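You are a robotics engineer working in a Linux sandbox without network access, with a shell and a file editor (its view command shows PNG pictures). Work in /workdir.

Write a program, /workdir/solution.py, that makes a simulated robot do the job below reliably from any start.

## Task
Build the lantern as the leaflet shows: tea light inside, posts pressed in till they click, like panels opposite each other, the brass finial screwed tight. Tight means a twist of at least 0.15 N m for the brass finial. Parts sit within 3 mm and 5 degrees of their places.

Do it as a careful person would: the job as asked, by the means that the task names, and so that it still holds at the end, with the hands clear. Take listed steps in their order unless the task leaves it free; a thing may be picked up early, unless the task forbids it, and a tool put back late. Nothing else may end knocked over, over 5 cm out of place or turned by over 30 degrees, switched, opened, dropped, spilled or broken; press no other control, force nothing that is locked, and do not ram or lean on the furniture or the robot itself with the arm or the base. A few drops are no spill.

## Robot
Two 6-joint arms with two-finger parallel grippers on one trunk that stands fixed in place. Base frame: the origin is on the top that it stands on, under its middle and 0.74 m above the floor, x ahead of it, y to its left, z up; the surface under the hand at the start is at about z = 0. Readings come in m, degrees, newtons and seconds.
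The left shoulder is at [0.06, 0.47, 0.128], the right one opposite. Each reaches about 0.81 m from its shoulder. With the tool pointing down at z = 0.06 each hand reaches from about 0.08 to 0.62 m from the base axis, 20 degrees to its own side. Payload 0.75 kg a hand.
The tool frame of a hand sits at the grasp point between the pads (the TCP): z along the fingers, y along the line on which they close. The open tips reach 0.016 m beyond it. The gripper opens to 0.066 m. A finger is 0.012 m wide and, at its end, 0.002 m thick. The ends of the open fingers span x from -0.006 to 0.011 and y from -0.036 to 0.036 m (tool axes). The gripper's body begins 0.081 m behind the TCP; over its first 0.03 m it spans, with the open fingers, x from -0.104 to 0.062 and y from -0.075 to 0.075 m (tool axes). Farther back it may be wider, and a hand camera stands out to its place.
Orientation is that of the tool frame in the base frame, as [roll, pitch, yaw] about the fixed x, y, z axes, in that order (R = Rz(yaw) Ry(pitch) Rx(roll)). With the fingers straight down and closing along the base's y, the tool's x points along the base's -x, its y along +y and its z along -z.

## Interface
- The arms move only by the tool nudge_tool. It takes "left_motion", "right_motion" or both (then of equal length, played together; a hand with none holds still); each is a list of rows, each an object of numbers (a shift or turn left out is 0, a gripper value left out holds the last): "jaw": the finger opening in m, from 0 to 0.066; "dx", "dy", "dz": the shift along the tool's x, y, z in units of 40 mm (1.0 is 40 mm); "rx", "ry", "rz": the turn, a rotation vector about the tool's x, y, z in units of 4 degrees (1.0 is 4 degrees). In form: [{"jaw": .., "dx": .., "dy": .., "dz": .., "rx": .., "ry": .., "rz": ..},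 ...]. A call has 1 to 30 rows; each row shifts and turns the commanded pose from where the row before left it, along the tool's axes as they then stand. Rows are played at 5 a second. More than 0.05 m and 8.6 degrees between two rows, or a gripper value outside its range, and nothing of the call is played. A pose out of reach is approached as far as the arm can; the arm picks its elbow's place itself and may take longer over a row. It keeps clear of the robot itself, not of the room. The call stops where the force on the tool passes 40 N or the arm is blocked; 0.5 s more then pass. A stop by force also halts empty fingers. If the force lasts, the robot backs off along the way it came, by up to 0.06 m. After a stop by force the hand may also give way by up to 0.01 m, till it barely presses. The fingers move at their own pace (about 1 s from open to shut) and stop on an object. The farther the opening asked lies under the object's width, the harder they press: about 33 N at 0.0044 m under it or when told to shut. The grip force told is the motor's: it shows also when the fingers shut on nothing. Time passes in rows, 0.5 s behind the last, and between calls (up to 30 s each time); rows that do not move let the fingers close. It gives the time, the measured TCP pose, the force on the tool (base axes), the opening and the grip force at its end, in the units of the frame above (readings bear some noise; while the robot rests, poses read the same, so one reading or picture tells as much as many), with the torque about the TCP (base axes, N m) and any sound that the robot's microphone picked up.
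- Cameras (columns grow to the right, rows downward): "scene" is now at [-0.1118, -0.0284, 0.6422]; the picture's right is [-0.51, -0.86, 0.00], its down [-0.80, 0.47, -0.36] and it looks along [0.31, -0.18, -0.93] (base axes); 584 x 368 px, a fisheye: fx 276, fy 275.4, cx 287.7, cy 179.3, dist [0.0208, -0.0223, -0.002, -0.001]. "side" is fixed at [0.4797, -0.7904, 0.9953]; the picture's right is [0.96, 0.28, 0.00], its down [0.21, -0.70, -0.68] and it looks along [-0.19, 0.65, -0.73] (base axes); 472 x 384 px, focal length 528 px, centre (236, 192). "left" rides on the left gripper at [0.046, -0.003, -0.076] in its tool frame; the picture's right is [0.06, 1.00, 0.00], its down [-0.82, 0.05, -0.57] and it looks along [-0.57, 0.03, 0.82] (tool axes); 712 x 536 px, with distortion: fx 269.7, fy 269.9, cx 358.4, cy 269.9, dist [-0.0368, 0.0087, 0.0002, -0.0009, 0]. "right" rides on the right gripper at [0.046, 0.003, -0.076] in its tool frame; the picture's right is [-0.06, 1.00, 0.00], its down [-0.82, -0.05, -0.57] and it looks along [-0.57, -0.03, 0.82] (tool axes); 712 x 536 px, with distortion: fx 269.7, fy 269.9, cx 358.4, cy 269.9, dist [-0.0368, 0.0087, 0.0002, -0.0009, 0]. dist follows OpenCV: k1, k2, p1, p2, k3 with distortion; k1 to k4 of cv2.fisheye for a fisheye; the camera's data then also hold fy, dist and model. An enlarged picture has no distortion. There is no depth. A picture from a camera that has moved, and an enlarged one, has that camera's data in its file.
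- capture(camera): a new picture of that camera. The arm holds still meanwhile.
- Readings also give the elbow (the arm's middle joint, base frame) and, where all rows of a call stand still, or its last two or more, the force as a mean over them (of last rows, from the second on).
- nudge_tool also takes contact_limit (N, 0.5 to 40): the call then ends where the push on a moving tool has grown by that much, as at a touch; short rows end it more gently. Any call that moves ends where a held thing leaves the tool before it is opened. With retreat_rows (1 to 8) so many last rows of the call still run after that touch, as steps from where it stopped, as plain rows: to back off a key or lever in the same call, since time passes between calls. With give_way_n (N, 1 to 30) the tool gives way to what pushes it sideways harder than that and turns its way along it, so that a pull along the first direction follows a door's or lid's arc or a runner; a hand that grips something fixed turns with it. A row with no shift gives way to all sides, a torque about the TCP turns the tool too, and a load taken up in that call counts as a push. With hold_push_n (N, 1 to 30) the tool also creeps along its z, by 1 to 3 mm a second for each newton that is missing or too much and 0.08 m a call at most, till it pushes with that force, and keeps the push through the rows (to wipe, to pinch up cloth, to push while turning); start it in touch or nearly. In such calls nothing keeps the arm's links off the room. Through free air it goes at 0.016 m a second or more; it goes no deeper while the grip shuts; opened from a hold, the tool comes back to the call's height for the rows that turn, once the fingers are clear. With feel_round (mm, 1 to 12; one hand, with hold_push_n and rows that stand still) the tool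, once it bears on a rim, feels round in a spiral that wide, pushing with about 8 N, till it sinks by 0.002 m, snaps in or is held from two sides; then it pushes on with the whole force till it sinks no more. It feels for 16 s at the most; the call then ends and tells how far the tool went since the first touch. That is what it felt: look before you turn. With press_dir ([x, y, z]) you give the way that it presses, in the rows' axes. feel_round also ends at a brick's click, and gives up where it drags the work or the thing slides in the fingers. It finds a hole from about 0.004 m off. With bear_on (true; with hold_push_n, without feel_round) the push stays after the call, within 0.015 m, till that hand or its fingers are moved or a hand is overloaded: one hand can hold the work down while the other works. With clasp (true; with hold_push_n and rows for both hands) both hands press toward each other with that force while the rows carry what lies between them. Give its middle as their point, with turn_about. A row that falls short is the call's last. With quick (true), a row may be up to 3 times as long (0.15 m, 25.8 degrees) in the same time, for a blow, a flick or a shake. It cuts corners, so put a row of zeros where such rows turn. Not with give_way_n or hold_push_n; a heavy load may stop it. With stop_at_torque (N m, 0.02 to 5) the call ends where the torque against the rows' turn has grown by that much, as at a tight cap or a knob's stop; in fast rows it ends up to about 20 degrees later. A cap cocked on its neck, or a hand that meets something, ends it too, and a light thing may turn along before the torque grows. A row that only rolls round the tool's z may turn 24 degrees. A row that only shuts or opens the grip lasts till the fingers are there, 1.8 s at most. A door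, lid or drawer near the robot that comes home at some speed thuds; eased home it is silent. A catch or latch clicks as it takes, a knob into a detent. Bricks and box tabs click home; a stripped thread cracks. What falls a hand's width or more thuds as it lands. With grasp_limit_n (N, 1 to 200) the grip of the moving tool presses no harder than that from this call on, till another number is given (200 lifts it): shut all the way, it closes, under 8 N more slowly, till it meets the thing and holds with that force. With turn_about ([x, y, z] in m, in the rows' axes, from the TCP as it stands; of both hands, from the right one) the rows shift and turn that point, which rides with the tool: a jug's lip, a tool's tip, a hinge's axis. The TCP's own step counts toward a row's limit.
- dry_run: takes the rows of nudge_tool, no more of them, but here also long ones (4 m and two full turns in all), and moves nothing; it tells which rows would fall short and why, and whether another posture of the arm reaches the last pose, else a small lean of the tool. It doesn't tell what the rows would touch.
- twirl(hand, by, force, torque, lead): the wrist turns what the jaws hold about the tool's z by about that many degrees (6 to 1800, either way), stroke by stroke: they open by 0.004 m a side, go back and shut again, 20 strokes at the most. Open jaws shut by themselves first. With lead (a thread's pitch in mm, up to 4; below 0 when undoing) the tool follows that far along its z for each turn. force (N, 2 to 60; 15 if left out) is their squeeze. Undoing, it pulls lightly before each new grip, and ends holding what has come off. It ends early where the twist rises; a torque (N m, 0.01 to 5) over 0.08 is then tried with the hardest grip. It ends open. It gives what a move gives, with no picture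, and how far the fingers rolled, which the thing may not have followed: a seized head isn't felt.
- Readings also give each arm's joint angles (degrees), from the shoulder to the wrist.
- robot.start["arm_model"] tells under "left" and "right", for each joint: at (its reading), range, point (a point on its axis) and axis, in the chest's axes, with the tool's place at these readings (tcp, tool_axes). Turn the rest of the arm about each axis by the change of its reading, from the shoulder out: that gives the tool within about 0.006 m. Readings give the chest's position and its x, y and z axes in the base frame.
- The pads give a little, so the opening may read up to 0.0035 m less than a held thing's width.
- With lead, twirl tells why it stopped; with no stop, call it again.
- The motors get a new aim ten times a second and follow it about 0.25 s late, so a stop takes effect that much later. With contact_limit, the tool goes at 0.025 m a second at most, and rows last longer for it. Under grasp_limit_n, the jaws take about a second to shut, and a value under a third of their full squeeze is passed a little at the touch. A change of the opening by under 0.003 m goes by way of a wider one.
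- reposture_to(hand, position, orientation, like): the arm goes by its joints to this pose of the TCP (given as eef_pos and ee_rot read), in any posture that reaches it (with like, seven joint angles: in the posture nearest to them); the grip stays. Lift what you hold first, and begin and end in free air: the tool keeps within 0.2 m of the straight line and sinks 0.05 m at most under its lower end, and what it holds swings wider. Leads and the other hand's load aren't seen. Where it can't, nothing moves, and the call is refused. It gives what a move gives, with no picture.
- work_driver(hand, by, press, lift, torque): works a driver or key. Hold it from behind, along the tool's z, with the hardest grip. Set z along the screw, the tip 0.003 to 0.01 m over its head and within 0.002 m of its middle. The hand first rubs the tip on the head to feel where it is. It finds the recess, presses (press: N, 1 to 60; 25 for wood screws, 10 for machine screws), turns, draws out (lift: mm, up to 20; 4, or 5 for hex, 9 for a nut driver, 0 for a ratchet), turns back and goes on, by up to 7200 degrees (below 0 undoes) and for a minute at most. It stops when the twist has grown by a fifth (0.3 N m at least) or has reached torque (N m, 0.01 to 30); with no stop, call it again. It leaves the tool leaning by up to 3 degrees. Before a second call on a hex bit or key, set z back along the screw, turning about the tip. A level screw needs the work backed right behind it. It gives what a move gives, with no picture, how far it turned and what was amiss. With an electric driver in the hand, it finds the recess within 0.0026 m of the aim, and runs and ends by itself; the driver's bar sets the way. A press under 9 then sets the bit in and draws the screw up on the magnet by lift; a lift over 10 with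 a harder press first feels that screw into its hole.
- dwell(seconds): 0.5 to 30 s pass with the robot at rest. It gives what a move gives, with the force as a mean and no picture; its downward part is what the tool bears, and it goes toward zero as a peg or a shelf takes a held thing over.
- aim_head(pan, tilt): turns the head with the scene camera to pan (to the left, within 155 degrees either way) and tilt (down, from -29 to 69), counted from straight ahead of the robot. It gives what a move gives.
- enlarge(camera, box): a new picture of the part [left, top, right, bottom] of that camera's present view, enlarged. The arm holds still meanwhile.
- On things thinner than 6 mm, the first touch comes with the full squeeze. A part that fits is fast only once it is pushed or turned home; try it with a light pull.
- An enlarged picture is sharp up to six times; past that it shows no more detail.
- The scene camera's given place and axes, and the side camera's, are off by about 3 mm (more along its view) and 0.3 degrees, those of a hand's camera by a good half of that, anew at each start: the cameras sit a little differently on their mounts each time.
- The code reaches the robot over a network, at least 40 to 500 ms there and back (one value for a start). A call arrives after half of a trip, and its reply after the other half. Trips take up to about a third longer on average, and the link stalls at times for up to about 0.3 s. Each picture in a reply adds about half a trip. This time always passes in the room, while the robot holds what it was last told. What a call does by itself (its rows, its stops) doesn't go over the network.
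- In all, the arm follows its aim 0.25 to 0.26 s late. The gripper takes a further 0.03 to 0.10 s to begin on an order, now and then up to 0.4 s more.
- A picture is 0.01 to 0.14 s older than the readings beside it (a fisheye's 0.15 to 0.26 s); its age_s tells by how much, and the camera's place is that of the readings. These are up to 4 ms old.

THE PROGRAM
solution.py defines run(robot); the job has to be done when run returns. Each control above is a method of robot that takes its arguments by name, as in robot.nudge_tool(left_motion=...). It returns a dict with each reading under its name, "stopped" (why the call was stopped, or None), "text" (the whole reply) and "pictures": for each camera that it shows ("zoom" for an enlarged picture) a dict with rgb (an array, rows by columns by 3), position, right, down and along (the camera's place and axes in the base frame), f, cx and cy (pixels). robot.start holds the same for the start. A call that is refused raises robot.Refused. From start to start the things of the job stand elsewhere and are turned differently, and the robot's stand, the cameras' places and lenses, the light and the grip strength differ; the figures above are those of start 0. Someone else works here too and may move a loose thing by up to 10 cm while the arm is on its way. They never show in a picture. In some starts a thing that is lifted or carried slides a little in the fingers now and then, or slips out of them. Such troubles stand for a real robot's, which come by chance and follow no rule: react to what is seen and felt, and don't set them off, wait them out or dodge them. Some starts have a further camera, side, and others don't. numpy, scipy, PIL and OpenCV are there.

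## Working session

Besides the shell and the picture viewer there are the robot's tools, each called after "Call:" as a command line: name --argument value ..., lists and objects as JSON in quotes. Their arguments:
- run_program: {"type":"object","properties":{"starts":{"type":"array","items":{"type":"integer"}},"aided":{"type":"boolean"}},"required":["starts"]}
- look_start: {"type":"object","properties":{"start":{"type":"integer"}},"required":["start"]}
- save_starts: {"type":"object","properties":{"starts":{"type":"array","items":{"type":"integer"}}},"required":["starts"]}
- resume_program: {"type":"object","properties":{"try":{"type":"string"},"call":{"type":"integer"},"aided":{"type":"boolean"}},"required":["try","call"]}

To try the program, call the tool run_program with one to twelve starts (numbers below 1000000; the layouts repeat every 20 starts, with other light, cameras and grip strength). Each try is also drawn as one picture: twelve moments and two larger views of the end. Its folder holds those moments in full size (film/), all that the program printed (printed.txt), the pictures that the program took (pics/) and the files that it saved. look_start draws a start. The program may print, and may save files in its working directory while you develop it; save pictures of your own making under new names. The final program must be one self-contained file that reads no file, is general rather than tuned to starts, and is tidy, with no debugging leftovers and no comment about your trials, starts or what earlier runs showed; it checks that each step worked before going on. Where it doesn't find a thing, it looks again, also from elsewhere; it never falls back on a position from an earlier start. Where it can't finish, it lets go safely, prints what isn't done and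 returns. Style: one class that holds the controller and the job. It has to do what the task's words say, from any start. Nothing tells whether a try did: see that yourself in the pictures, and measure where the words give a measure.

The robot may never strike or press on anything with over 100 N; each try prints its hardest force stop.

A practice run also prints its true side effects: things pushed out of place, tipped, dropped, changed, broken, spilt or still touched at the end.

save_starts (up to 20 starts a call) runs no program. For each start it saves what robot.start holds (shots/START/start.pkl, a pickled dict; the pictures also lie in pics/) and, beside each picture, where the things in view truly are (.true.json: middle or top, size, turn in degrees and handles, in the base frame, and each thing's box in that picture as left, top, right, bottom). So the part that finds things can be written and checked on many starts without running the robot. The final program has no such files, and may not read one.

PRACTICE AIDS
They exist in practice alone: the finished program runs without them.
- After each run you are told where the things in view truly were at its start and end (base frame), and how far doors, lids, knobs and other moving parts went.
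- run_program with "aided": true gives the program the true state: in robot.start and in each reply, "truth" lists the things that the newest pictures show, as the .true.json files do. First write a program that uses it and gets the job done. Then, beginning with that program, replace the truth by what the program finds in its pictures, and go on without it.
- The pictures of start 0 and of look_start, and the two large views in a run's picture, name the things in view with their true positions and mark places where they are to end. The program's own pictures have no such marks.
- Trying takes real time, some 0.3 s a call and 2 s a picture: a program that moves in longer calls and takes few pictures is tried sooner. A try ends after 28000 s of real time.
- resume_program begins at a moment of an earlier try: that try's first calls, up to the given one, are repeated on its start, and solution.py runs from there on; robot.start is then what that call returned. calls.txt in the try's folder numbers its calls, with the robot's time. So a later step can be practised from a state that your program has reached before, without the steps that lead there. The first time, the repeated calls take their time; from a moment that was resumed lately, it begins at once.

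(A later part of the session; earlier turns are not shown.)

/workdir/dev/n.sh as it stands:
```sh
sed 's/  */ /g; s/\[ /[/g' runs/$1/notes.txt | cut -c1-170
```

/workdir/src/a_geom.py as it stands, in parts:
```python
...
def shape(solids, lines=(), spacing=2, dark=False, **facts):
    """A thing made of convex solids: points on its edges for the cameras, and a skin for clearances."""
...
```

```bash
cd /workdir; sh dev/n.sh 025_start52 | awk -F'[][ ]' '$2>=20 && $2<=235' | grep -v " near " | grep -v " fit " | cut -c1-160; ls start0/pics; ls pics out | head -50
```

```text
[21 60s] PLAN tea light left [-119.7 59.7 36.3 171.1 -0.7 28.9] 0.0
[27 77s] gripped [0.8 0.3 -1.4 0.1 -0.1 -0.1] 0.0362
[35 96s] TRY tea light 0.01 [1.4 0.5 12. 0. -0.2 0. ] [0. -0.4 7.3 0.1 -0.1 -0.1] [0.7, -0.6, 4.3] IN
[36 98s] down [0. -0.8 0.4 0.1 -0.1 -0.1] [2.2, -2.0, 4.2]
[37 99s] pressed 4 [-0.2 -0.6 0.1 0.1 -0.1 -0.1] [0.9, -1.9, 0.9]
[40 104s] checkpoint 12
[40 104s] PLAN post 1 left [5. 228.6 92.9 180. 30. 90. ] 1.4
[45 120s] gripped [-1.4 -1.7 -0.7 0.1 -0.1 -0.3] 0.0153
[52 140s] TRY post 1 0.01 [1.4 0.2 11.6 0.1 0.2 0.2] [-0.2 0.1 5.3 0. -0. -0.1] [1.1, -2.2, 3.1] IN
[53 141s] down [-0.4 0.1 0.3 -0.1 -0.1 -0.1] [1.3, -2.7, 6.5]
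[54 143s] HEARD snap
[54 143s] pressed 6 [-0.1 0.4 -0.7 0. -0.1 -0.2] [-2.8, 5.4, 3.3]
[57 148s] checkpoint 11
[57 148s] PLAN post 2 left [-50. 227.1 74.8 180. 20. 90. ] 0.2
[62 161s] gripped [-0.9 -0.3 -0.9 0.1 -0. -0.4] 0.0152
[69 181s] TRY post 2 0.01 [0.9 0.3 11.1 0.2 -0.1 0.1] [-0. -0.2 6.6 -0.1 -0. -0. ] [0.4, -1.9, 4.2] IN
[70 183s] down [-0.1 -0.7 1.6 -0.2 -0. -0.1] [1.2, -0.7, 8.9]
[71 184s] HEARD snap
[71 184s] pressed 6 [-0.2 0. 0.7 -0.1 -0. -0.2] [-2.3, 4.3, 2.2]
[74 189s] checkpoint 10
[74 189s] PLAN post 4 left [-52.1 170. 74.8 180. 20. 180. ] 0.4
[79 203s] gripped [0.7 -0.2 0.4 0.1 -0.1 0.1] 0.0156
[88 225s] TRY post 4 0.01 [0.2 -0.2 11. -0.1 0. 0.1] [-0.3 -1.5 9.9 -0.2 -0.3 -0.2] [2.2, -1.9, 8.4] blocked
[91 231s] TRY post 4 0.01 [1. -0.3 11.7 -0. -0.2 0. ] [-0.3 -0.4 7.3 0.1 -0.1 -0.3] [0.1, 0.0, 2.1] IN
[92 233s] HEARD snap
[92 233s] down [0.2 -0.4 0.8 -0. -0.1 -0.2] [1.5, -0.4, 7.4]
[95 238s] checkpoint 9
[95 238s] PLAN post 3 left [5. 172.1 74.8 180. 20. 90. ] 0.3
[100 250s] gripped [-0.8 -0.4 -0.1 -0. 0.2 -0.3] 0.0147
[108 267s] TRY post 3 0.01 [0.5 0.7 12. 0. 0.2 0.2] [-0.4 -0.3 6.8 0.2 -0.2 -0.1] [1.7, -1.1, 4.5] IN
[109 268s] HEARD snap
[109 268s] down [-0.2 -0.1 0.8 0.2 -0.2 0.1] [1.0, 0.7, 7.6]
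[112 274s] checkpoint 8
[112 274s] PLAN tree panel 1 left [-57. -202.9 96.8 180. 20. 90. ] 1.3
[118 289s] gripped [1.2 0.1 -0.6 -0.1 -0.4 -0. ] 0.0018
[125 308s] TRY tree panel 1 0.114 [-0. -0.2 116.5 -0.3 0. 0.1] [-0.8 -0.8 110. -0.2 0. -0.2] [0.6, -1.7, 3.6] IN
[126 310s] HEARD pop
[127 312s] TRY tree panel 1 0.106 [-0.4 -0.2 107.4 -0.1 0. -0. ] [-0.4 -0.9 102.7 -0. 0. -0.2] [0.1, -1.7, 4.4] IN
[128 318s] down [-0.8 -0.9 2. -0.3 -0.2 0.2] [0.4, -1.3, 8.7]
[129 320s] pressed 4 [-0.6 -0.6 1.7 -0.3 -0.1 0.2] [-0.6, 0.1, 5.8]
[132 325s] checkpoint 7
[132 325s] PLAN tree panel 2 right [47. -205.6 84.1 -180. 10. -90. ] 0.6
[138 343s] gripped [1.4 0.3 -0.1 0.1 -0.1 0. ] 0.0021
[147 366s] TRY tree panel 2 0.114 [1.5 0.3 115.2 0.2 -0.1 -0. ] [-0.4 0.3 110. 0.1 -0. -0.1] [6.3, 20.1, 6.2] IN
[149 370s] TRY tree panel 2 0.106 [0.1 -0. 108. -0. 0.1 -0.1] [-0.8 -0.9 102.2 -0.1 0.1 0.2] [4.3, 19.3, 4.7] IN
[150 376s] HEARD pop, pop
[150 376s] down [-0.1 0.5 4.4 0.4 -0.2 -0.2] [1.7, 1.7, 3.1]
[151 378s] pressed 4 [-2.3 -0.8 1.7 -0. 0.2 -0.3] [-0.2, -1.2, 2.6]
[154 383s] checkpoint 6
[154 383s] PLAN sunburst panel 1 right [-5. -207.1 96.8 -180. 20. -90. ] 1.1
[159 396s] gripped [1.3 -0. -0.7 0.3 -0.1 -0.1] 0.002
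[167 417s] TRY sunburst panel 1 0.114 [0.7 0.3 116.4 0. -0. 0. ] [-0.5 0.3 108.4 -0.2 0.3 -0.1] [8.8, 20.4, 7.4] IN
[170 423s] TRY sunburst panel 1 0.106 [1. -0.7 106.7 -0.2 0.1 -0.2] [-0.9 0.3 101.6 -0.1 0.1 -0.1] [8.4, 21.5, 6.8] IN
[171 429s] down [-0.7 1.3 6.9 0.5 -0.1 0.1] [1.0, 2.8, 4.5]
[172 431s] pressed 4 [-0.4 -0.1 4.8 0.3 -0.2 0.1] [-0.4, -0.6, 1.8]
[175 436s] checkpoint 5
[175 436s] PLAN sunburst panel 2 right [99. -207.1 96.8 -180. 20. -90. ] 0.7
[180 448s] gripped [0.3 0.7 0.6 0.1 -0.1 0. ] 0.002
[189 470s] TRY sunburst panel 2 0.114 [-0.1 -0.7 115.6 -0.2 0.1 -0.1] [-0.2 1. 108.1 -0. 0.2 -0.2] [2.7, 14.7, 6.3] IN
[194 481s] TRY sunburst panel 2 0.106 [1.6 0.5 105.4 0.1 -0.3 -0.2] [-0.6 0.2 102.3 -0. 0.1 -0.1] [3.8, 17.6, 5.2] IN
[195 488s] HEARD pop
[195 488s] down [-0.3 0.7 5. 0.4 -0. -0.4] [0.7, 2.1, 4.0]
[196 489s] pressed 4 [-1.2 -0.3 2.6 -0. 0.1 -0.1] [-1.6, 0.0, 2.7]
[199 494s] checkpoint 4
[199 494s] PLAN roof left [120.6 221.9 38. 180. 15. -177. ] 0.1
[205 513s] gripped [0. 0.6 -0.9 -0.1 -0.1 0.5] 0.0555
[211 530s] TRY roof 0.008 [0.2 0.3 9.6 -0.1 -0.1 -0.3] [0.4 0.6 3.6 0.2 -0. -0.3] [2.1, -2.1, 3.3] IN
[212 532s] down [-0. 0.6 -0.5 0.1 -0.1 -0.2] [0.7, -1.7, 3.1]
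[213 533s] pressed 4 [-0.5 0.9 -1. 0.2 -0. -0.2] [-2.8, 5.0, 1.0]
[216 539s] checkpoint 3
[217 539s] posts 0 [([263, 103, 83], 0), ([167, 103, 83], 0), ([167, 7, 83], 0), ([263, 7, 83], 0)]
[217 539s] PRESS 1 -1 10 left [40.5 -42.3 165.3 180. 0. 120. ] 0.5 0
[222 552s] HEARD snap
[222 552s] pressed [1. -1.1 -3.1 0.2 -0.4 0.2] [-3.0, 10.3, 8.7] 1
[223 554s] HEARD pop
[223 554s] PRESS -1 -1 10 left [-43.5 -42.5 165.2 180. 0. 120. ] 0.5 0
[227 563s] HEARD snap
[228 564s] pressed [1.1 1.2 -3. 0.2 -0.3 0.2] [-2.1, 8.4, 3.9] 1
[229 566s] HEARD pop
[229 566s] PRESS 1 1 10 left [40.3 41.7 165.2 180. 0. 120. ] 0.5 0
[233 576s] HEARD snap
[234 578s] pressed [-0.1 -0.6 -3. -0.2 -0. 0.3] [1.5, -3.0, 10.7] 1
[235 580s] PRESS -1 1 10 left [-43.7 41.5 165.1 180. 0. 120. ] 0.5 1
000_left.json
000_left.png
000_right.json
000_right.png
000_scene.json
000_scene.png
000_side.json
000_side.png
out:
a.png
b.png
c.png
c5.pkl
d.png
e.png
k1.pkl
m.png
m0.png
m1.png
p1a.txt
p1b.txt
v.png

pics:
```

```bash
cd /workdir; sh dev/n.sh 027_start1 | sed -n '/ post \[/,$p' | grep -v " near " | cut -c1-130 | head -90
```

```text
(no output)
```

```bash
cd /workdir; python3 - <<'E'
import pickle
L=pickle.load(open('runs/025_start52/log.pkl','rb'))
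for n in (54,126,222,223): print(n, L[n-1]['r']['text'].split('head pan, tilt')[1][:400]); print('--')
for t in L[216]['r']['truth']:
    if 'post' in t['name'] or 'roof' in t['name'] or 'base' in t['name']: print(t)
print(L[216]['r'].keys())
E
ls runs/025_start52 | grep -v fit_ ; cat runs/025_start52/printed.txt | head -20
```

```text
54 : [0.0, 61.9]
heard: snap
--
126 : [0.0, 61.9]
heard: pop
--
222 : [0.0, 61.9]
heard: snap
--
223 : [0.0, 61.9]
heard: pop
--
{'name': 'lantern roof', 'centre': [0.214, 0.056, 0.165], 'size': [0.124, 0.124, 0.057], 'yaw': -180.0, 'tilt': 0, 'foot_top_z': [0.136, 0.193]}
{'name': 'copper roof step', 'centre': [0.112, -0.173, 0.015], 'size': [0.042, 0.042, 0.012], 'yaw': -53.0, 'tilt': 17, 'foot_top_z': [0.0, 0.029]}
{'name': 'black roof step', 'centre': [0.138, 0.348, 0.015], 'size': [0.028, 0.028, 0.012], 'yaw': -118.0, 'tilt': 0, 'foot_top_z': [0.009, 0.021]}
{'name': 'grooved post', 'centre': [0.263, 0.103, 0.083], 'size': [0.016, 0.016, 0.124], 'yaw': 180.0, 'tilt': 0, 'foot_top_z': [0.021, 0.145]}
{'name': 'grooved post', 'centre': [0.167, 0.103, 0.083], 'size': [0.016, 0.016, 0.124], 'yaw': -90.0, 'tilt': 0, 'foot_top_z': [0.021, 0.145]}
{'name': 'grooved post', 'centre': [0.167, 0.007, 0.083], 'size': [0.016, 0.016, 0.124], 'yaw': -90.0, 'tilt': 0, 'foot_top_z': [0.021, 0.145]}
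{'name': 'grooved post', 'centre': [0.263, 0.007, 0.083], 'size': [0.016, 0.016, 0.124], 'yaw': -90.0, 'tilt': 0, 'foot_top_z': [0.021, 0.145]}
{'name': 'lantern base', 'centre': [0.215, 0.055, 0.02], 'size': [0.136, 0.136, 0.022], 'yaw': -90.0, 'tilt': 0, 'foot_top_z': [0.009, 0.031]}
dict_keys(['stopped', 'text', 'taken', 'truth'])
calls.txt
ck_0.pkl
ck_1.pkl
ck_10.pkl
ck_11.pkl
ck_12.pkl
ck_2.pkl
ck_3.pkl
ck_4.pkl
ck_5.pkl
ck_6.pkl
ck_7.pkl
ck_8.pkl
ck_9.pkl
film
film.png
log.pkl
notes.txt
pics
printed.txt
solution.py
survey.pkl
real 2404
```

```bash
cd /workdir; for r in 026_start1 027_start1 027_start55; do echo == $r; sh dev/n.sh $r | grep -v " near " | grep -v " fit " | tail -n 62 | cut -c1-130; done
```

```text
== 026_start1
[5 8s] stand [-215.9 -3.9 0. 0. 0. 0.1]
[12 31s] PLAN post 4 right [-50. 166.4 92.9 -180. 30. -90. ] 1.1
[17 46s] gripped [-0.5 2.1 -0.5 0.1 0.2 -0.3] 0.0152
[25 62s] TRY post 4 0.01 [-0. -0.5 12.2 0.2 -0.1 0.1] [1.7 0.4 11.9 0.4 -0.3 -0.3] [-0.1, 1.1, 4.9] blocked
[29 70s] TRY post 4 0.01 [-0.6 0.2 12.9 0.1 0.1 0.1] [1.3 1.6 11.7 0.5 -0.1 -0.1] [-0.4, -0.4, 8.1] blocked
[31 74s] TRY post 4 0.01 [-0.7 -0.6 11.9 -0.1 0.1 0.2] [1.2 2.6 11.5 0.8 -0.2 -0.1] [-0.1, 2.8, 8.5] blocked
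[36 82s] TRY post 4 0.01 [0.1 0.1 11. 0.1 0.1 -0.2] [0.5 0.3 10.3 0.1 0.1 -0. ] [-0.9, -0.6, 5.3] blocked
[38 85s] TRY post 4 0.01 [-0.4 -0.4 10.9 -0.3 -0.4 0.4] [0.3 1.7 10.3 0.5 0.2 -0.4] [0.0, 1.9, 6.3] blocked
[42 93s] TRY post 4 0.01 [0.4 -0. 12. 0. -0.3 0.2] [1.2 0.5 10.3 0.3 -0. -0.2] [0.2, 2.2, 6.2] blocked
[46 101s] TRY post 4 0.01 [-0.3 0.5 12.6 0. 0.1 -0.1] [-0.2 2.4 10.3 0.5 0. -0.1] [-0.9, 1.6, 6.5] blocked
[53 113s] TRY post 4 0.01 [-1.1 -1. 11.1 -0.1 -0.4 0.2] [0.8 -0.2 10. 0.3 -0. -0.2] [-0.5, 2.2, 7.0] blocked
[57 120s] TRY post 4 0.01 [-0.4 0.2 12.3 -0.1 -0.1 0.1] [1.8 1.7 10.4 0.4 0. -0.1] [0.1, 1.7, 7.6] blocked
[62 130s] TRY post 4 0.01 [-1.9 0.5 12.5 0.1 0.2 -0.2] [0.1 0.9 10.2 0.4 0. -0. ] [-0.9, 2.7, 5.9] blocked
[66 138s] TRY post 4 0.01 [0.2 -0.1 12. 0.3 -0.2 0.5] [0.3 0.5 10.2 0.4 0.3 -0.2] [-0.3, 1.1, 7.1] blocked
[71 146s] TRY post 4 0.01 [-0.9 0.8 12.3 -0. 0.4 0.1] [1. 2.6 9.7 0.5 0.2 -0.3] [0.2, 2.6, 6.8] blocked
[76 156s] TRY post 4 0.01 [-1.7 -0.8 11.3 -0.1 -0. 0.1] [0.1 -0.1 9.6 0.3 -0. -0.2] [-0.8, 2.5, 4.9] blocked
[78 160s] TRY post 4 0.01 [0.5 -0.7 12.3 0.1 -0. -0.2] [1.3 1.3 9.5 0.4 -0.2 -0.1] [-0.4, 1.6, 4.5] blocked
[80 164s] TRY post 4 0.01 [-1.8 1.3 12.2 -0. -0.2 0.5] [-0. 1.6 9.6 0.3 0.1 -0.2] [-0.6, -0.1, 4.3] blocked
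[85 171s] TRY post 4 0.01 [-0.6 -1.1 11.6 -0.1 0.2 0. ] [-0.3 0.1 10. 0.2 0.3 -0.3] [-0.7, 1.9, 5.0] blocked
== 027_start1
[5 8s] stand [-215.9 -3.9 0. 0. 0. 0.1]
[19 53s] PLAN post 4 right [-50. 166.4 92.9 -180. 30. -90. ] 1.2
[24 67s] gripped [0.4 2.3 -0.4 0.2 -0.6 0. ] 0.0152
[31 82s] aimed [-1.9 2.5 13.4 3.2 3. 0. ]
[32 84s] touch [-0.7 2.9 9. 3.4 3.1 -0.1] [-0.3, 1.1, 6.1]
[33 86s] sweep -0.5 [-0.4 3.5 9. 3.6 3. -0. ] [-0.3, 1.8, 4.7]
[34 87s] sweep 0.7 [-0.4 2.6 9. 3.5 3.2 -0. ] [0.1, 5.2, 0.7]
[35 89s] sweep 1.9 [-0.2 2. 9. 3.7 3.1 0.3] [4.1, 9.8, 1.8]
[36 90s] sweep 3.1 [0.2 1.4 9.1 3.8 3.1 0.2] [1.1, 7.4, 1.1]
[38 94s] aimed [1.6 -1.7 12.7 -3.1 -3. 0.1]
[39 96s] touch [2.6 -0.9 9.1 -2.9 -3. -0.2] [-0.9, 0.3, 7.3]
[40 97s] sweep -0.5 [3. 0.8 9.2 -2.6 -3.3 -0.5] [1.0, -0.9, 6.5]
[41 98s] sweep 0.7 [3.2 1.1 9.2 -2.6 -3.4 -0.4] [-2.4, -8.5, 2.8]
[42 100s] sweep 1.9 [2.7 1.8 9.1 -2.7 -3.5 -0.3] [-3.2, -10.7, 3.2]
[43 102s] sweep 3.1 [2.7 2.1 9.1 -2.8 -3.6 -0.4] [-1.6, -11.8, 3.1]
[48 109s] aimed [-1.2 2.1 12.9 3.2 2.9 0.1]
[49 110s] touch [-0.2 2.5 9.3 3.3 3. -0.3] [-0.1, 0.7, 7.0]
[50 112s] sweep -0.5 [0.2 2.8 9.3 3.4 2.9 -0.4] [0.1, 0.8, 3.7]
[51 113s] sweep 0.7 [0.1 2.4 9.3 3.3 3. -0.4] [0.3, 3.2, 0.9]
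[52 115s] sweep 1.9 [0.1 1.8 9.2 3.5 3. 0. ] [2.9, 7.2, 1.5]
[53 116s] sweep 3.1 [0.4 1.5 9.2 3.5 3. 0. ] [3.0, 8.1, 2.0]
[55 120s] aimed [1.3 -0.3 12.7 -2.9 -3.2 0.1]
[56 122s] touch [2.5 -0.9 9.3 -2.9 -2.8 -0.3] [0.5, 2.6, 8.1]
[57 123s] sweep -0.5 [2.5 0.6 9.3 -2.8 -3.2 -0.5] [-1.4, -6.6, 4.1]
[58 125s] sweep 0.7 [2.2 1.2 9.3 -2.7 -3.2 -0.3] [-3.5, -9.0, 3.5]
[59 126s] sweep 1.9 [2.3 2.4 9. -2.7 -3.3 -0.5] [-0.6, -6.5, 4.8]
[60 128s] sweep 3.1 [2.3 2.9 9.1 -2.7 -3.5 -0.6] [-0.8, -6.6, 4.6]
[65 135s] aimed [-3.1 2.7 13.1 3. 3.3 -0.2]
[66 137s] touch [-1.2 2.9 9.2 3.5 3.3 -0.3] [0.5, 1.9, 7.1]
[67 138s] sweep -0.5 [-0.6 3.5 9. 3.7 3.1 -0.3] [2.8, 3.9, 6.6]
[68 140s] sweep 0.7 [-0. 3.3 9.3 3.7 3. -0.2] [3.6, 6.6, 1.6]
[69 141s] sweep 1.9 [0. 1.8 9.2 3.5 3. -0.2] [2.0, 5.4, -0.1]
[70 143s] sweep 3.1 [-0.1 -0.6 8.5 3.1 3.1 0.1] [0.7, 5.0, 0.5]
[72 146s] aimed [1. -1.6 12.4 -2.9 -3.1 0.2]
[73 148s] touch [3. -1. 9.2 -2.9 -3.3 0.1] [0.4, 0.5, 8.1]
[74 150s] sweep -0.5 [3.1 0.1 9.2 -2.7 -3.3 -0.4] [-2.2, -8.2, 3.6]
[75 151s] sweep 0.7 [3.2 1.6 9.2 -2.7 -3.5 -0.5] [0.3, -5.4, 5.4]
[76 152s] sweep 1.9 [3.3 1.9 9.2 -2.7 -3.6 -0.6] [1.5, -3.1, 4.1]
[77 154s] sweep 3.1 [3.2 2.1 9.2 -2.7 -3.6 -0.7] [-0.5, -6.8, 3.4]
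== 027_start55
[192 383s] w 28 0.0281 over 3.1 F 0.0 [-2.7, 5.3, -1.5]
[193 384s] w 27 0.0269 over 2.1 F 0.0 [3.9, -7.6, 2.0]
[194 385s] w 26 0.0269 over 2.2 F 0.1 [2.7, -6.3, 1.4]
[195 387s] w 25 0.0254 over 3.4 F 0.0 [-0.6, 2.3, -0.2]
[196 389s] w 24 0.0242 over 3.9 F 0.1 [1.9, -6.0, 1.5]
[197 390s] w 23 0.0225 over 4.9 F 0.0 [1.7, -2.8, 0.3]
[198 392s] w 22 0.0225 over 4.9 F 0.1 [1.6, -3.1, 0.5]
[199 393s] w 21 0.0204 over 6.1 F 0.2 [2.3, -3.6, 0.2]
[200 394s] w 20 0.0204 over 6.2 F 0.0 [1.5, -2.7, 1.3]
[201 396s] w 19 0.0188 over 7.1 F 0.1 [2.4, -4.1, 0.9]
[202 398s] w 18 0.0184 over 7.4 F 0.0 [2.4, -3.2, 0.9]
[203 398s] popped [([263, 54, 83], 4)]
[206 402s] left [([267, 54, 83], 0)] 3
[211 411s] over pin [0.9 1.4 -2.1 0.2 0. -0.2]
[212 413s] push 0 [1. 1.4 -2.4 0.3 0. -0.2] [-1.7, 4.5, 1.8] 3
[213 414s] HEARD snap
[213 414s] push 3 [0.8 1.6 -2.4 0.4 0.1 -0.2] [-3.3, 7.9, 6.1] 4
[214 415s] push 5 [0.9 1.5 -2.4 0.4 0. -0.2] [-2.0, 6.9, 8.2] 4
[215 417s] push 7 [0.9 1.5 -2.4 0.4 0. -0.2] [-2.8, 5.2, 11.6] 4
[216 418s] push 9 [0.9 1.4 -2.5 0.4 0.1 -0.2] [-2.5, 5.0, 13.7] 4
[219 422s] lifted [([267, 54, 83], 0)] 4
[224 433s] cycle 2 [-0.9 -1.2 1.5 -0.5 0.1 -0. ]
[225 435s] w 34 0.0341 over -1.0 F 0.6 [2.8, -0.9, 0.9]
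[226 436s] w 33 0.0331 over -1.3 F 0.1 [-2.4, 2.6, -0.5]
[227 438s] HEARD pop
[227 438s] w 32 0.0324 over -0.2 F 0.0 [2.0, -2.9, 1.3]
[228 438s] popped [([268, 54, 83], 0)]
[231 442s] left [([267, 54, 83], 0)] 3
[236 453s] over pin [0.7 0.6 -1.1 -0. -0.2 -0.1]
[237 455s] push 0 [0.8 0.7 -1.7 0.1 -0.1 -0.1] [-0.3, 2.8, 2.0] 3
[238 456s] HEARD snap
[238 456s] push 3 [0.9 0.7 -2.7 0.1 -0.1 -0.1] [1.5, -2.7, 8.5] 4
[239 457s] push 5 [0.9 0.8 -2.6 0.1 -0.1 -0.1] [1.1, 0.0, 8.5] 4
[240 459s] push 7 [0.8 0.9 -2.7 0.2 -0.1 -0.1] [-2.7, 6.2, 8.7] 4
[241 460s] push 9 [1. 0.8 -2.7 0.3 0. -0.1] [-3.3, 7.7, 10.1] 4
[242 462s] push 12 [0.9 0.9 -2.8 0.3 0. -0.1] [-3.0, 6.2, 13.1] 4
[245 466s] lifted [([267, 54, 83], 0)] 4
[252 482s] cycle 3 [2.8 -6. -8.8 -1.8 -0.9 -0. ]
[253 484s] w 34 0.0339 over -7.3 F 0.0 [1.7, -3.0, 2.1]
[254 485s] w 33 0.0329 over -6.7 F 0.1 [0.6, -0.9, 1.7]
[255 486s] w 32 0.0329 over -6.7 F 0.1 [0.5, -1.0, 1.2]
[256 488s] w 31 0.0309 over -5.6 F 0.0 [0.4, -0.9, 1.2]
[257 489s] w 30 0.0309 over -5.6 F 0.0 [0.5, -0.8, 1.2]
[258 491s] w 29 0.0285 over -3.8 F 0.1 [-0.3, 0.8, -0.1]
[259 492s] w 28 0.0285 over -3.8 F 0.1 [-0.2, 0.7, 0.1]
[260 494s] w 27 0.0273 over -2.9 F 0.1 [-0.2, 1.7, -0.3]
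[261 495s] w 26 0.0265 over -3.2 F 0.0 [1.8, -0.9, 1.6]
[262 497s] w 25 0.0252 over -2.0 F 0.1 [-1.6, 2.9, -0.1]
[263 498s] w 24 0.0245 over -2.2 F 0.2 [0.7, -1.6, 1.0]
[264 500s] w 23 0.0233 over -0.4 F 0.0 [1.1, 0.5, 0.6]
[265 501s] w 22 0.0224 over -1.0 F 0.0 [1.6, -2.8, 2.3]
[266 503s] w 21 0.0209 over 0.1 F 0.0 [0.6, 1.1, -0.4]
[267 505s] w 20 0.0198 over 0.6 F 0.3 [-0.1, 1.1, -0.1]
[268 506s] w 19 0.0198 over 0.6 F 0.1 [-0.6, 1.3, 0.1]
[269 507s] w 18 0.0174 over 1.1 F 0.0 [2.0, -3.1, 2.4]
[270 507s] popped [([267, 54, 83], 0)]
[273 512s] left [([267, 54, 83], 0)] 4
[276 520s] HEARD pop
[280 528s] HEARD snap
[280 528s] over pin [0.3 -1.1 -6.5 -0.5 -0.4 0.1]
[281 530s] push 0 [0.5 -1.4 -6.6 -1.2 -0.7 0.1] [0.7, -3.3, 14.4] 4
[284 534s] lifted [([267, 54, 83], 0)] 4
```

```bash
cd /workdir; cat dev/e14.py; sh dev/n.sh 023_start17 | sed 's/np.float64//' | grep -v " near " | tail -n 50 | cut -c1-150; cat runs/023_start17/printed.txt runs/023_start2/printed.txt runs/025_start*/printed.txt | grep real
```

```text
exec(open('/workdir/dev/e13.py').read().split('def main')[0])
def roll(x,h,angle,pace,**o):
    a=x.arms[h]; n=int(np.ceil(abs(angle)/pace))
    r=x.ask('nudge_tool',**{h+'_motion':[{'rz':angle/n/4}]*n},**o)
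    if not r['stopped']:
        a.aim=a.aim@pose(turn=(0,0,angle)); a.planned=a.planned+np.eye(6)[5]*angle*DEG
    return r
def main(x):
    setup(x)
    x.steps=x.steps[-4:]; roof=x.parts['roof']; roof.seat=x.steps.pop(0)[1]
    x.parts['old']=new_part('base',x.parts['base'].pose); x.parts['base'].pose=roof.pose@inverse(roof.seat)
    while x.steps: h=x.fit_next()
    part=x.parts['finial']; a=x.arms[h]; seat=part.pose
    now=x.tool(h)@part.hold; goal=seat@pose(turn=(0,0,yaw_of(inverse(seat)@now)))
    x.lower(h,goal,0.007,0.002,0.002); x.note('lowered',gmm(goal,x.tool(h)@part.hold),brief(x,h),tr(x,h))
    done=False
    for stroke in range(7):
        x.bear_down(h,x.tool(h),PAD,12)
        x.note('pushed',gmm(seat,x.tool(h))[:3],brief(x,h))
        while a.planned[5]<149*DEG:
            r=roll(x,h,min(150-a.planned[5]/DEG,75 if stroke<3 else 30),3,stop_at_torque=0.3)
            x.note('turn',gmm(seat,x.tool(h))[:3],brief(x,h)[1:],tr(x,h) if stroke>2 or r['stopped'] else '')
            if r['stopped']: done=True; break
        if done: break
        x.rest(h); x.set_jaw(h,0.035)
        roll(x,h,-150-a.planned[5]/DEG,23)
        T=x.tool(h); g=seat@grasp(0,0)@pose(turn=(0,0,yaw_of(inverse(seat@grasp(0,0))@T))); g[:3,3]=seat[:3,3]+UP*0.022
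        x.note('back',gmm(g,T),tr(x,h))
        x.approach(h,g,UP*0.004,np.zeros(3),slack=1.0*MM)
        x.set_jaw(h,0); x.note('grip',gmm(g,x.tool(h)),brief(x,h))
    for k in range(2):
        x.rest(h); x.note('rest',brief(x,h),tr(x,h))
        x.bear_down(h,x.tool(h),PAD,12)
        for j in range(6):
            if a.planned is None or a.planned[5]>165*DEG: break
            r=roll(x,h,1.0,1); x.note('more',np.round((a.planned-x.posture(h))/DEG,2)[5],round(x.posture(h)[5]/DEG,1),brief(x,h)[2:],tr(x,h))
    x.rest(h); x.set_jaw(h,0.04); x.draw_back(h); x.note('end',tr(x,h))
[148 290s] turn [0.9 -0.5 21.6] (-30, 0.0227, [2.3, -2.3, 9.3], [-0.11, -0.04, 0.17]) [([386.0, 228.0, 76.0], -56.0, 0), ([386.0, 228.0, 38.0], -87.0,
[150 293s] turn [0.8 -0.9 21.4] (1, 0.0226, [3.3, -3.5, 11.5], [0.17, 0.07, 0.08]) [([386.0, 228.0, 76.0], -87.0, 0), ([386.0, 228.0, 38.0], -87.0, 0)
[152 296s] turn [0.4 -1.1 21.3] (30, 0.0226, [3.8, -3.0, 10.4], [0.07, 0.05, 0.14]) [([386.0, 228.0, 75.0], -117.0, 0), ([386.0, 228.0, 38.0], -87.0, 
[154 299s] turn [-0.2 -1. 21.5] (61, 0.0226, [1.6, -3.9, 10.1], [0.04, -0.18, 0.1]) [([386.0, 228.0, 75.0], -147.0, 0), ([386.0, 228.0, 38.0], -87.0, 
[156 301s] turn [-0.7 -0.9 21.4] (91, 0.0226, [-0.8, -0.7, 8.7], [0.01, -0.21, 0.1]) [([386.0, 228.0, 75.0], -177.0, 0), ([386.0, 228.0, 38.0], -87.0,
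[158 304s] turn [-1. -0.7 21.2] (120, 0.0226, [4.8, -4.6, 12.5], [0.1, 0.15, 0.13]) [([386.0, 228.0, 75.0], 153.0, 0), ([386.0, 228.0, 38.0], -87.0, 0
[160 307s] turn [-1.2 -0.2 21.1] (150, 0.0226, [-0.5, -1.9, 10.1], [0.06, -0.12, 0.1]) [([386.0, 228.0, 75.0], 123.0, 0), ([386.0, 228.0, 38.0], -87.0
[164 312s] back [-0.1 0.4 -0.6 -0.3 0.1 0. ] [([385.0, 229.0, 75.0], 122.0, 0), ([385.0, 229.0, 38.0], -87.0, 0)]
[166 315s] grip [0.5 -1.4 -0.1 -0.4 0.1 -0.3] ([386.7, 223.5, 77.1], -149, 0.0218, [1.2, -0.3, 3.7], [0.01, 0.06, 0.13])
[167 316s] pushed [0.5 -1.4 21.7] ([386.7, 223.5, 76.9], -149, 0.0218, [-5.7, 3.6, 14.0], [0.07, -0.19, 0.04])
[169 319s] turn [-1.4 -1.7 21.7] (-119, 0.0217, [-7.1, 3.3, 15.7], [-0.03, -0.05, 0.08]) [([385.0, 229.0, 75.0], 98.0, 0), ([385.0, 229.0, 38.0], -87.
[171 322s] turn [-2.5 -1.6 18.9] (-89, 0.0217, [-6.3, 5.0, 14.6], [-0.06, -0.23, 0.15]) [([386.0, 229.0, 75.0], 75.0, 0), ([386.0, 229.0, 38.0], -87.0
[173 324s] turn [-3.2 -0.2 18.1] (-60, 0.0217, [-6.3, 5.0, 15.0], [-0.09, 0.06, 0.2]) [([386.0, 229.0, 75.0], 47.0, 0), ([386.0, 229.0, 38.0], -87.0, 
[175 327s] turn [-2.6 1.1 17.4] (-29, 0.0217, [-8.8, 7.1, 13.2], [0.07, 0.22, 0.15]) [([386.0, 229.0, 75.0], 17.0, 0), ([386.0, 229.0, 38.0], -87.0, 0
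[177 330s] turn [-2. 2.1 17.2] (1, 0.0217, [-4.9, 4.5, 13.3], [0.2, 0.3, 0.16]) [([386.0, 229.0, 75.0], -12.0, 0), ([386.0, 229.0, 38.0], -87.0, 0)]
[179 333s] turn [-0.8 2.9 16.9] (31, 0.0217, [-10.4, 7.7, 11.0], [0.03, -0.24, 0.11]) [([386.0, 229.0, 75.0], -42.0, 0), ([386.0, 229.0, 38.0], -87.0,
[181 336s] turn [0.6 2.9 17.1] (61, 0.0217, [-3.2, 3.4, 11.6], [0.14, 0.06, 0.2]) [([386.0, 229.0, 75.0], -72.0, 0), ([386.0, 229.0, 38.0], -87.0, 0)]
[183 338s] turn [1.8 2.6 16.5] (91, 0.0217, [1.5, 0.0, 12.8], [0.19, 0.1, 0.12]) [([386.0, 229.0, 75.0], -102.0, 0), ([386.0, 229.0, 38.0], -87.0, 0)]
[185 341s] turn [2.7 1.5 16.4] (121, 0.0217, [-3.9, 5.0, 7.4], [0.0, -0.22, 0.12]) [([386.0, 229.0, 74.0], -132.0, 0), ([386.0, 229.0, 38.0], -87.0, 0
[187 344s] turn [2.7 0.3 16.4] (150, 0.0217, [-3.3, 4.7, 8.6], [0.12, -0.09, 0.08]) [([386.0, 229.0, 74.0], -161.0, 0), ([386.0, 229.0, 38.0], -87.0, 
[191 349s] back [2.5 1.7 -5.6 0.5 0.8 -0. ] [([386.0, 229.0, 74.0], -161.0, 0), ([386.0, 229.0, 38.0], -87.0, 0)]
[193 352s] grip [-0.1 0.1 0.6 0.4 0.1 0.1] ([386.1, 225.0, 77.8], -150, 0.023, [0.4, -0.3, 4.3], [0.02, 0.17, 0.08])
[194 353s] pushed [-0.1 0.1 22.4] ([386.1, 225.0, 77.6], -150, 0.023, [-4.1, 2.9, 13.7], [0.03, -0.08, 0.0])
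[196 357s] turn [-0.8 -0.5 19.8] (-121, 0.0216, [-1.9, 2.3, 10.8], [-0.14, -0.15, 0.19]) [([386.0, 229.0, 74.0], 153.0, 0), ([386.0, 229.0, 38.0], -87
[198 359s] turn [-1.1 -0.3 19.4] (-91, 0.0216, [-5.3, 4.4, 11.0], [-0.21, -0.14, 0.18]) [([386.0, 229.0, 74.0], 123.0, 0), ([386.0, 229.0, 38.0], -87.
[200 362s] turn [-1.9 0.4 19.3] (-61, 0.0216, [-3.1, 1.7, 14.6], [-0.25, 0.02, 0.17]) [([386.0, 229.0, 74.0], 93.0, 0), ([386.0, 229.0, 38.0], -87.0, 
[202 365s] turn [-1.6 0.9 19.1] (-31, 0.0216, [1.5, -0.6, 14.4], [0.03, 0.28, 0.17]) [([386.0, 229.0, 74.0], 63.0, 0), ([386.0, 229.0, 38.0], -87.0, 0
[204 368s] turn [-1.3 1.6 18.7] (-1, 0.0212, [-8.0, 5.9, 10.3], [-0.07, -0.05, 0.18]) [([386.0, 229.0, 74.0], 33.0, 0), ([386.0, 229.0, 38.0], -87.0, 
[206 370s] turn [-0.6 1.8 18.7] (29, 0.0212, [-4.6, 4.3, 10.4], [-0.02, -0.08, 0.17]) [([386.0, 229.0, 74.0], 3.0, 0), ([386.0, 229.0, 38.0], -87.0, 0
[208 373s] turn [-0. 1.9 18.3] (59, 0.0212, [-5.9, 3.9, 12.1], [0.08, -0.06, 0.16]) [([386.0, 229.0, 74.0], -26.0, 0), ([386.0, 229.0, 38.0], -87.0, 0
[210 376s] turn [0.7 1.7 18.2] (89, 0.0213, [-1.4, 2.2, 12.5], [0.03, -0.07, 0.15]) [([386.0, 229.0, 74.0], -56.0, 0), ([386.0, 229.0, 38.0], -87.0, 0
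[212 379s] turn [0.9 1. 18.4] (119, 0.0213, [3.2, -1.6, 11.9], [0.09, -0.03, 0.1]) [([386.0, 229.0, 74.0], -87.0, 0), ([386.0, 229.0, 38.0], -87.0, 0)
[214 381s] turn [0.9 0.4 17.7] (149, 0.0214, [-1.9, 1.6, 9.8], [-0.09, -0.23, 0.1]) [([386.0, 229.0, 73.0], -117.0, 0), ([386.0, 229.0, 38.0], -87.0, 
[218 387s] back [1.9 0.6 -4.2 0.7 -0. -0. ] [([386.0, 229.0, 74.0], -117.0, 0), ([386.0, 229.0, 38.0], -87.0, 0)]
[221 392s] grip [0.2 -0.2 -0.5 0.1 -0.3 0.1] ([386.4, 224.7, 76.7], -149, 0.0231, [0.5, -0.2, 1.6], [0.0, 0.06, 0.09])
[223 393s] rest ([385.7, 225.1, 77.2], -149, 0.0231, [-1.3, 0.0, 0.0], [0.21, -0.03, 0.05]) [([385.0, 229.0, 74.0], -117.0, 0), ([385.0, 229.0, 38.0],
[226 395s] more -0.24 -147.6 (0.0231, [-4.5, 2.9, 8.0], [0.02, -0.28, 0.09]) [([385.0, 229.0, 73.0], -118.0, 0), ([385.0, 229.0, 38.0], -87.0, 0)]
[228 396s] more 0.29 -147.1 (0.0231, [-5.1, 3.6, 7.6], [-0.14, -0.19, 0.2]) [([385.0, 229.0, 73.0], -119.0, 0), ([385.0, 229.0, 38.0], -87.0, 0)]
[230 397s] more 0.1 -145.9 (0.0231, [3.5, -3.3, 11.8], [0.22, 0.03, 0.1]) [([385.0, 229.0, 73.0], -120.0, 0), ([385.0, 229.0, 38.0], -87.0, 0)]
[232 398s] more -0.31 -144.5 (0.0231, [-0.8, -0.1, 11.1], [0.16, -0.12, 0.12]) [([385.0, 229.0, 73.0], -122.0, 0), ([385.0, 229.0, 38.0], -87.0, 0)]
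[234 399s] more -0.01 -143.8 (0.0231, [-4.5, 3.1, 8.6], [-0.09, -0.17, 0.16]) [([385.0, 229.0, 73.0], -122.0, 0), ([385.0, 229.0, 38.0], -87.0, 0)]
[236 400s] more -0.08 -142.7 (0.023, [4.3, -3.0, 12.4], [0.17, 0.05, 0.12]) [([385.0, 229.0, 73.0], -124.0, 0), ([385.0, 229.0, 38.0], -87.0, 0)]
[238 401s] rest ([385.8, 224.8, 76.8], -143, 0.023, [2.0, -2.6, 0.7], [0.16, -0.09, 0.0]) [([385.0, 229.0, 73.0], -124.0, 0), ([385.0, 229.0, 38.0], -
[241 403s] more 0.11 -141.6 (0.023, [-4.0, 2.7, 10.7], [-0.02, -0.25, 0.14]) [([385.0, 229.0, 73.0], -125.0, 0), ([385.0, 229.0, 38.0], -87.0, 0)]
[243 404s] more 0.3 -140.8 (0.023, [-3.2, 1.9, 10.4], [-0.01, -0.27, 0.09]) [([385.0, 229.0, 73.0], -126.0, 0), ([385.0, 229.0, 38.0], -87.0, 0)]
[245 404s] more -0.05 -139.5 (0.023, [-4.8, 4.0, 10.6], [-0.04, -0.28, 0.14]) [([385.0, 229.0, 73.0], -127.0, 0), ([385.0, 229.0, 38.0], -87.0, 0)]
[247 405s] more 0.34 -138.9 (0.023, [1.6, -1.2, 12.2], [0.05, 0.08, 0.21]) [([385.0, 229.0, 73.0], -128.0, 0), ([385.0, 229.0, 38.0], -87.0, 0)]
[249 406s] more 0.14 -137.7 (0.023, [1.1, -1.9, 13.6], [0.08, 0.09, 0.18]) [([385.0, 229.0, 73.0], -129.0, 0), ([385.0, 229.0, 38.0], -87.0, 0)]
[251 407s] more -0.16 -136.4 (0.023, [-1.8, -0.4, 13.9], [0.04, -0.11, 0.14]) [([385.0, 229.0, 73.0], -130.0, 0), ([385.0, 229.0, 38.0], -87.0, 0)]
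[255 412s] end [([385.0, 229.0, 73.0], -130.0, 0), ([385.0, 229.0, 38.0], -87.0, 0)]
real 595
real 677
real 1166
real 2404
real 644
```

```bash
cd /workdir; ls runs/025_start52/pics | awk -F_ '$1>335 && $1<362'; ls runs/023_start17/pics | head -80 | tr '\n' ' '; ls runs/025_start52/fit_3*
```

```text
336_scene.json
336_scene.png
339_zoom.json
339_zoom.png
346_zoom.json
346_zoom.png
347_zoom.json
347_zoom.png
000_left.json 000_left.png 000_right.json 000_right.png 000_scene.json 000_scene.png 000_side.json 000_side.png 005_scene.json 005_scene.png 006_zoom.json 006_zoom.png 009_zoom.json 009_zoom.png 011_zoom.json 011_zoom.png 014_zoom.json 014_zoom.png 018_zoom.json 018_zoom.png 020_zoom.json 020_zoom.png 023_zoom.json 023_zoom.png 027_zoom.json 027_zoom.png 035_zoom.json 035_zoom.png 036_zoom.json 036_zoom.png 054_zoom.json 054_zoom.png 062_zoom.json 062_zoom.png 063_zoom.json 063_zoom.png 081_zoom.json 081_zoom.png 090_zoom.json 090_zoom.png 091_zoom.json 091_zoom.png 098_scene.json 098_scene.png 108_scene.json 108_scene.png 122_scene.json 122_scene.png 136_scene.json 136_scene.png 141_scene.json 141_scene.png 143_scene.json 143_scene.png 145_scene.json 145_scene.png 147_scene.json 147_scene.png 149_scene.json 149_scene.png 151_scene.json 151_scene.png 153_scene.json 153_scene.png 155_scene.json 155_scene.png 157_scene.json 157_scene.png 159_scene.json 159_scene.png 163_scene.json 163_scene.png 169_scene.json 169_scene.png 171_scene.json 171_scene.png 173_scene.json 173_scene.png 175_scene.json 175_scene.png runs/025_start52/fit_302_copperstep.png
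runs/025_start52/fit_302_roof.png
runs/025_start52/fit_316_blackstep.png
runs/025_start52/fit_323_blackstep.png
runs/025_start52/fit_323_roof.png
runs/025_start52/fit_340_finial.png
runs/025_start52/fit_350_finial.png
runs/025_start52/fit_350_roof.png
```

```bash
cd /workdir; python3 - <<'E'
import cv2,numpy as np
ims=[cv2.imread(p) for p in ('runs/025_start52/pics/339_zoom.png','runs/025_start52/pics/346_zoom.png')]
ims=[(255*(i/255)**0.7).astype(np.uint8) for i in ims]
f=cv2.imread('runs/025_start52/fit_350_finial.png'); g=cv2.imread('runs/025_start52/fit_340_finial.png')
top=np.hstack(ims); bot=np.hstack([g,f]); bot=np.pad(bot,((0,0),(0,top.shape[1]-bot.shape[1]),(0,0)))
cv2.imwrite('out/a.png',np.vstack([top,bot]))
E
```

```text
(no output)
```

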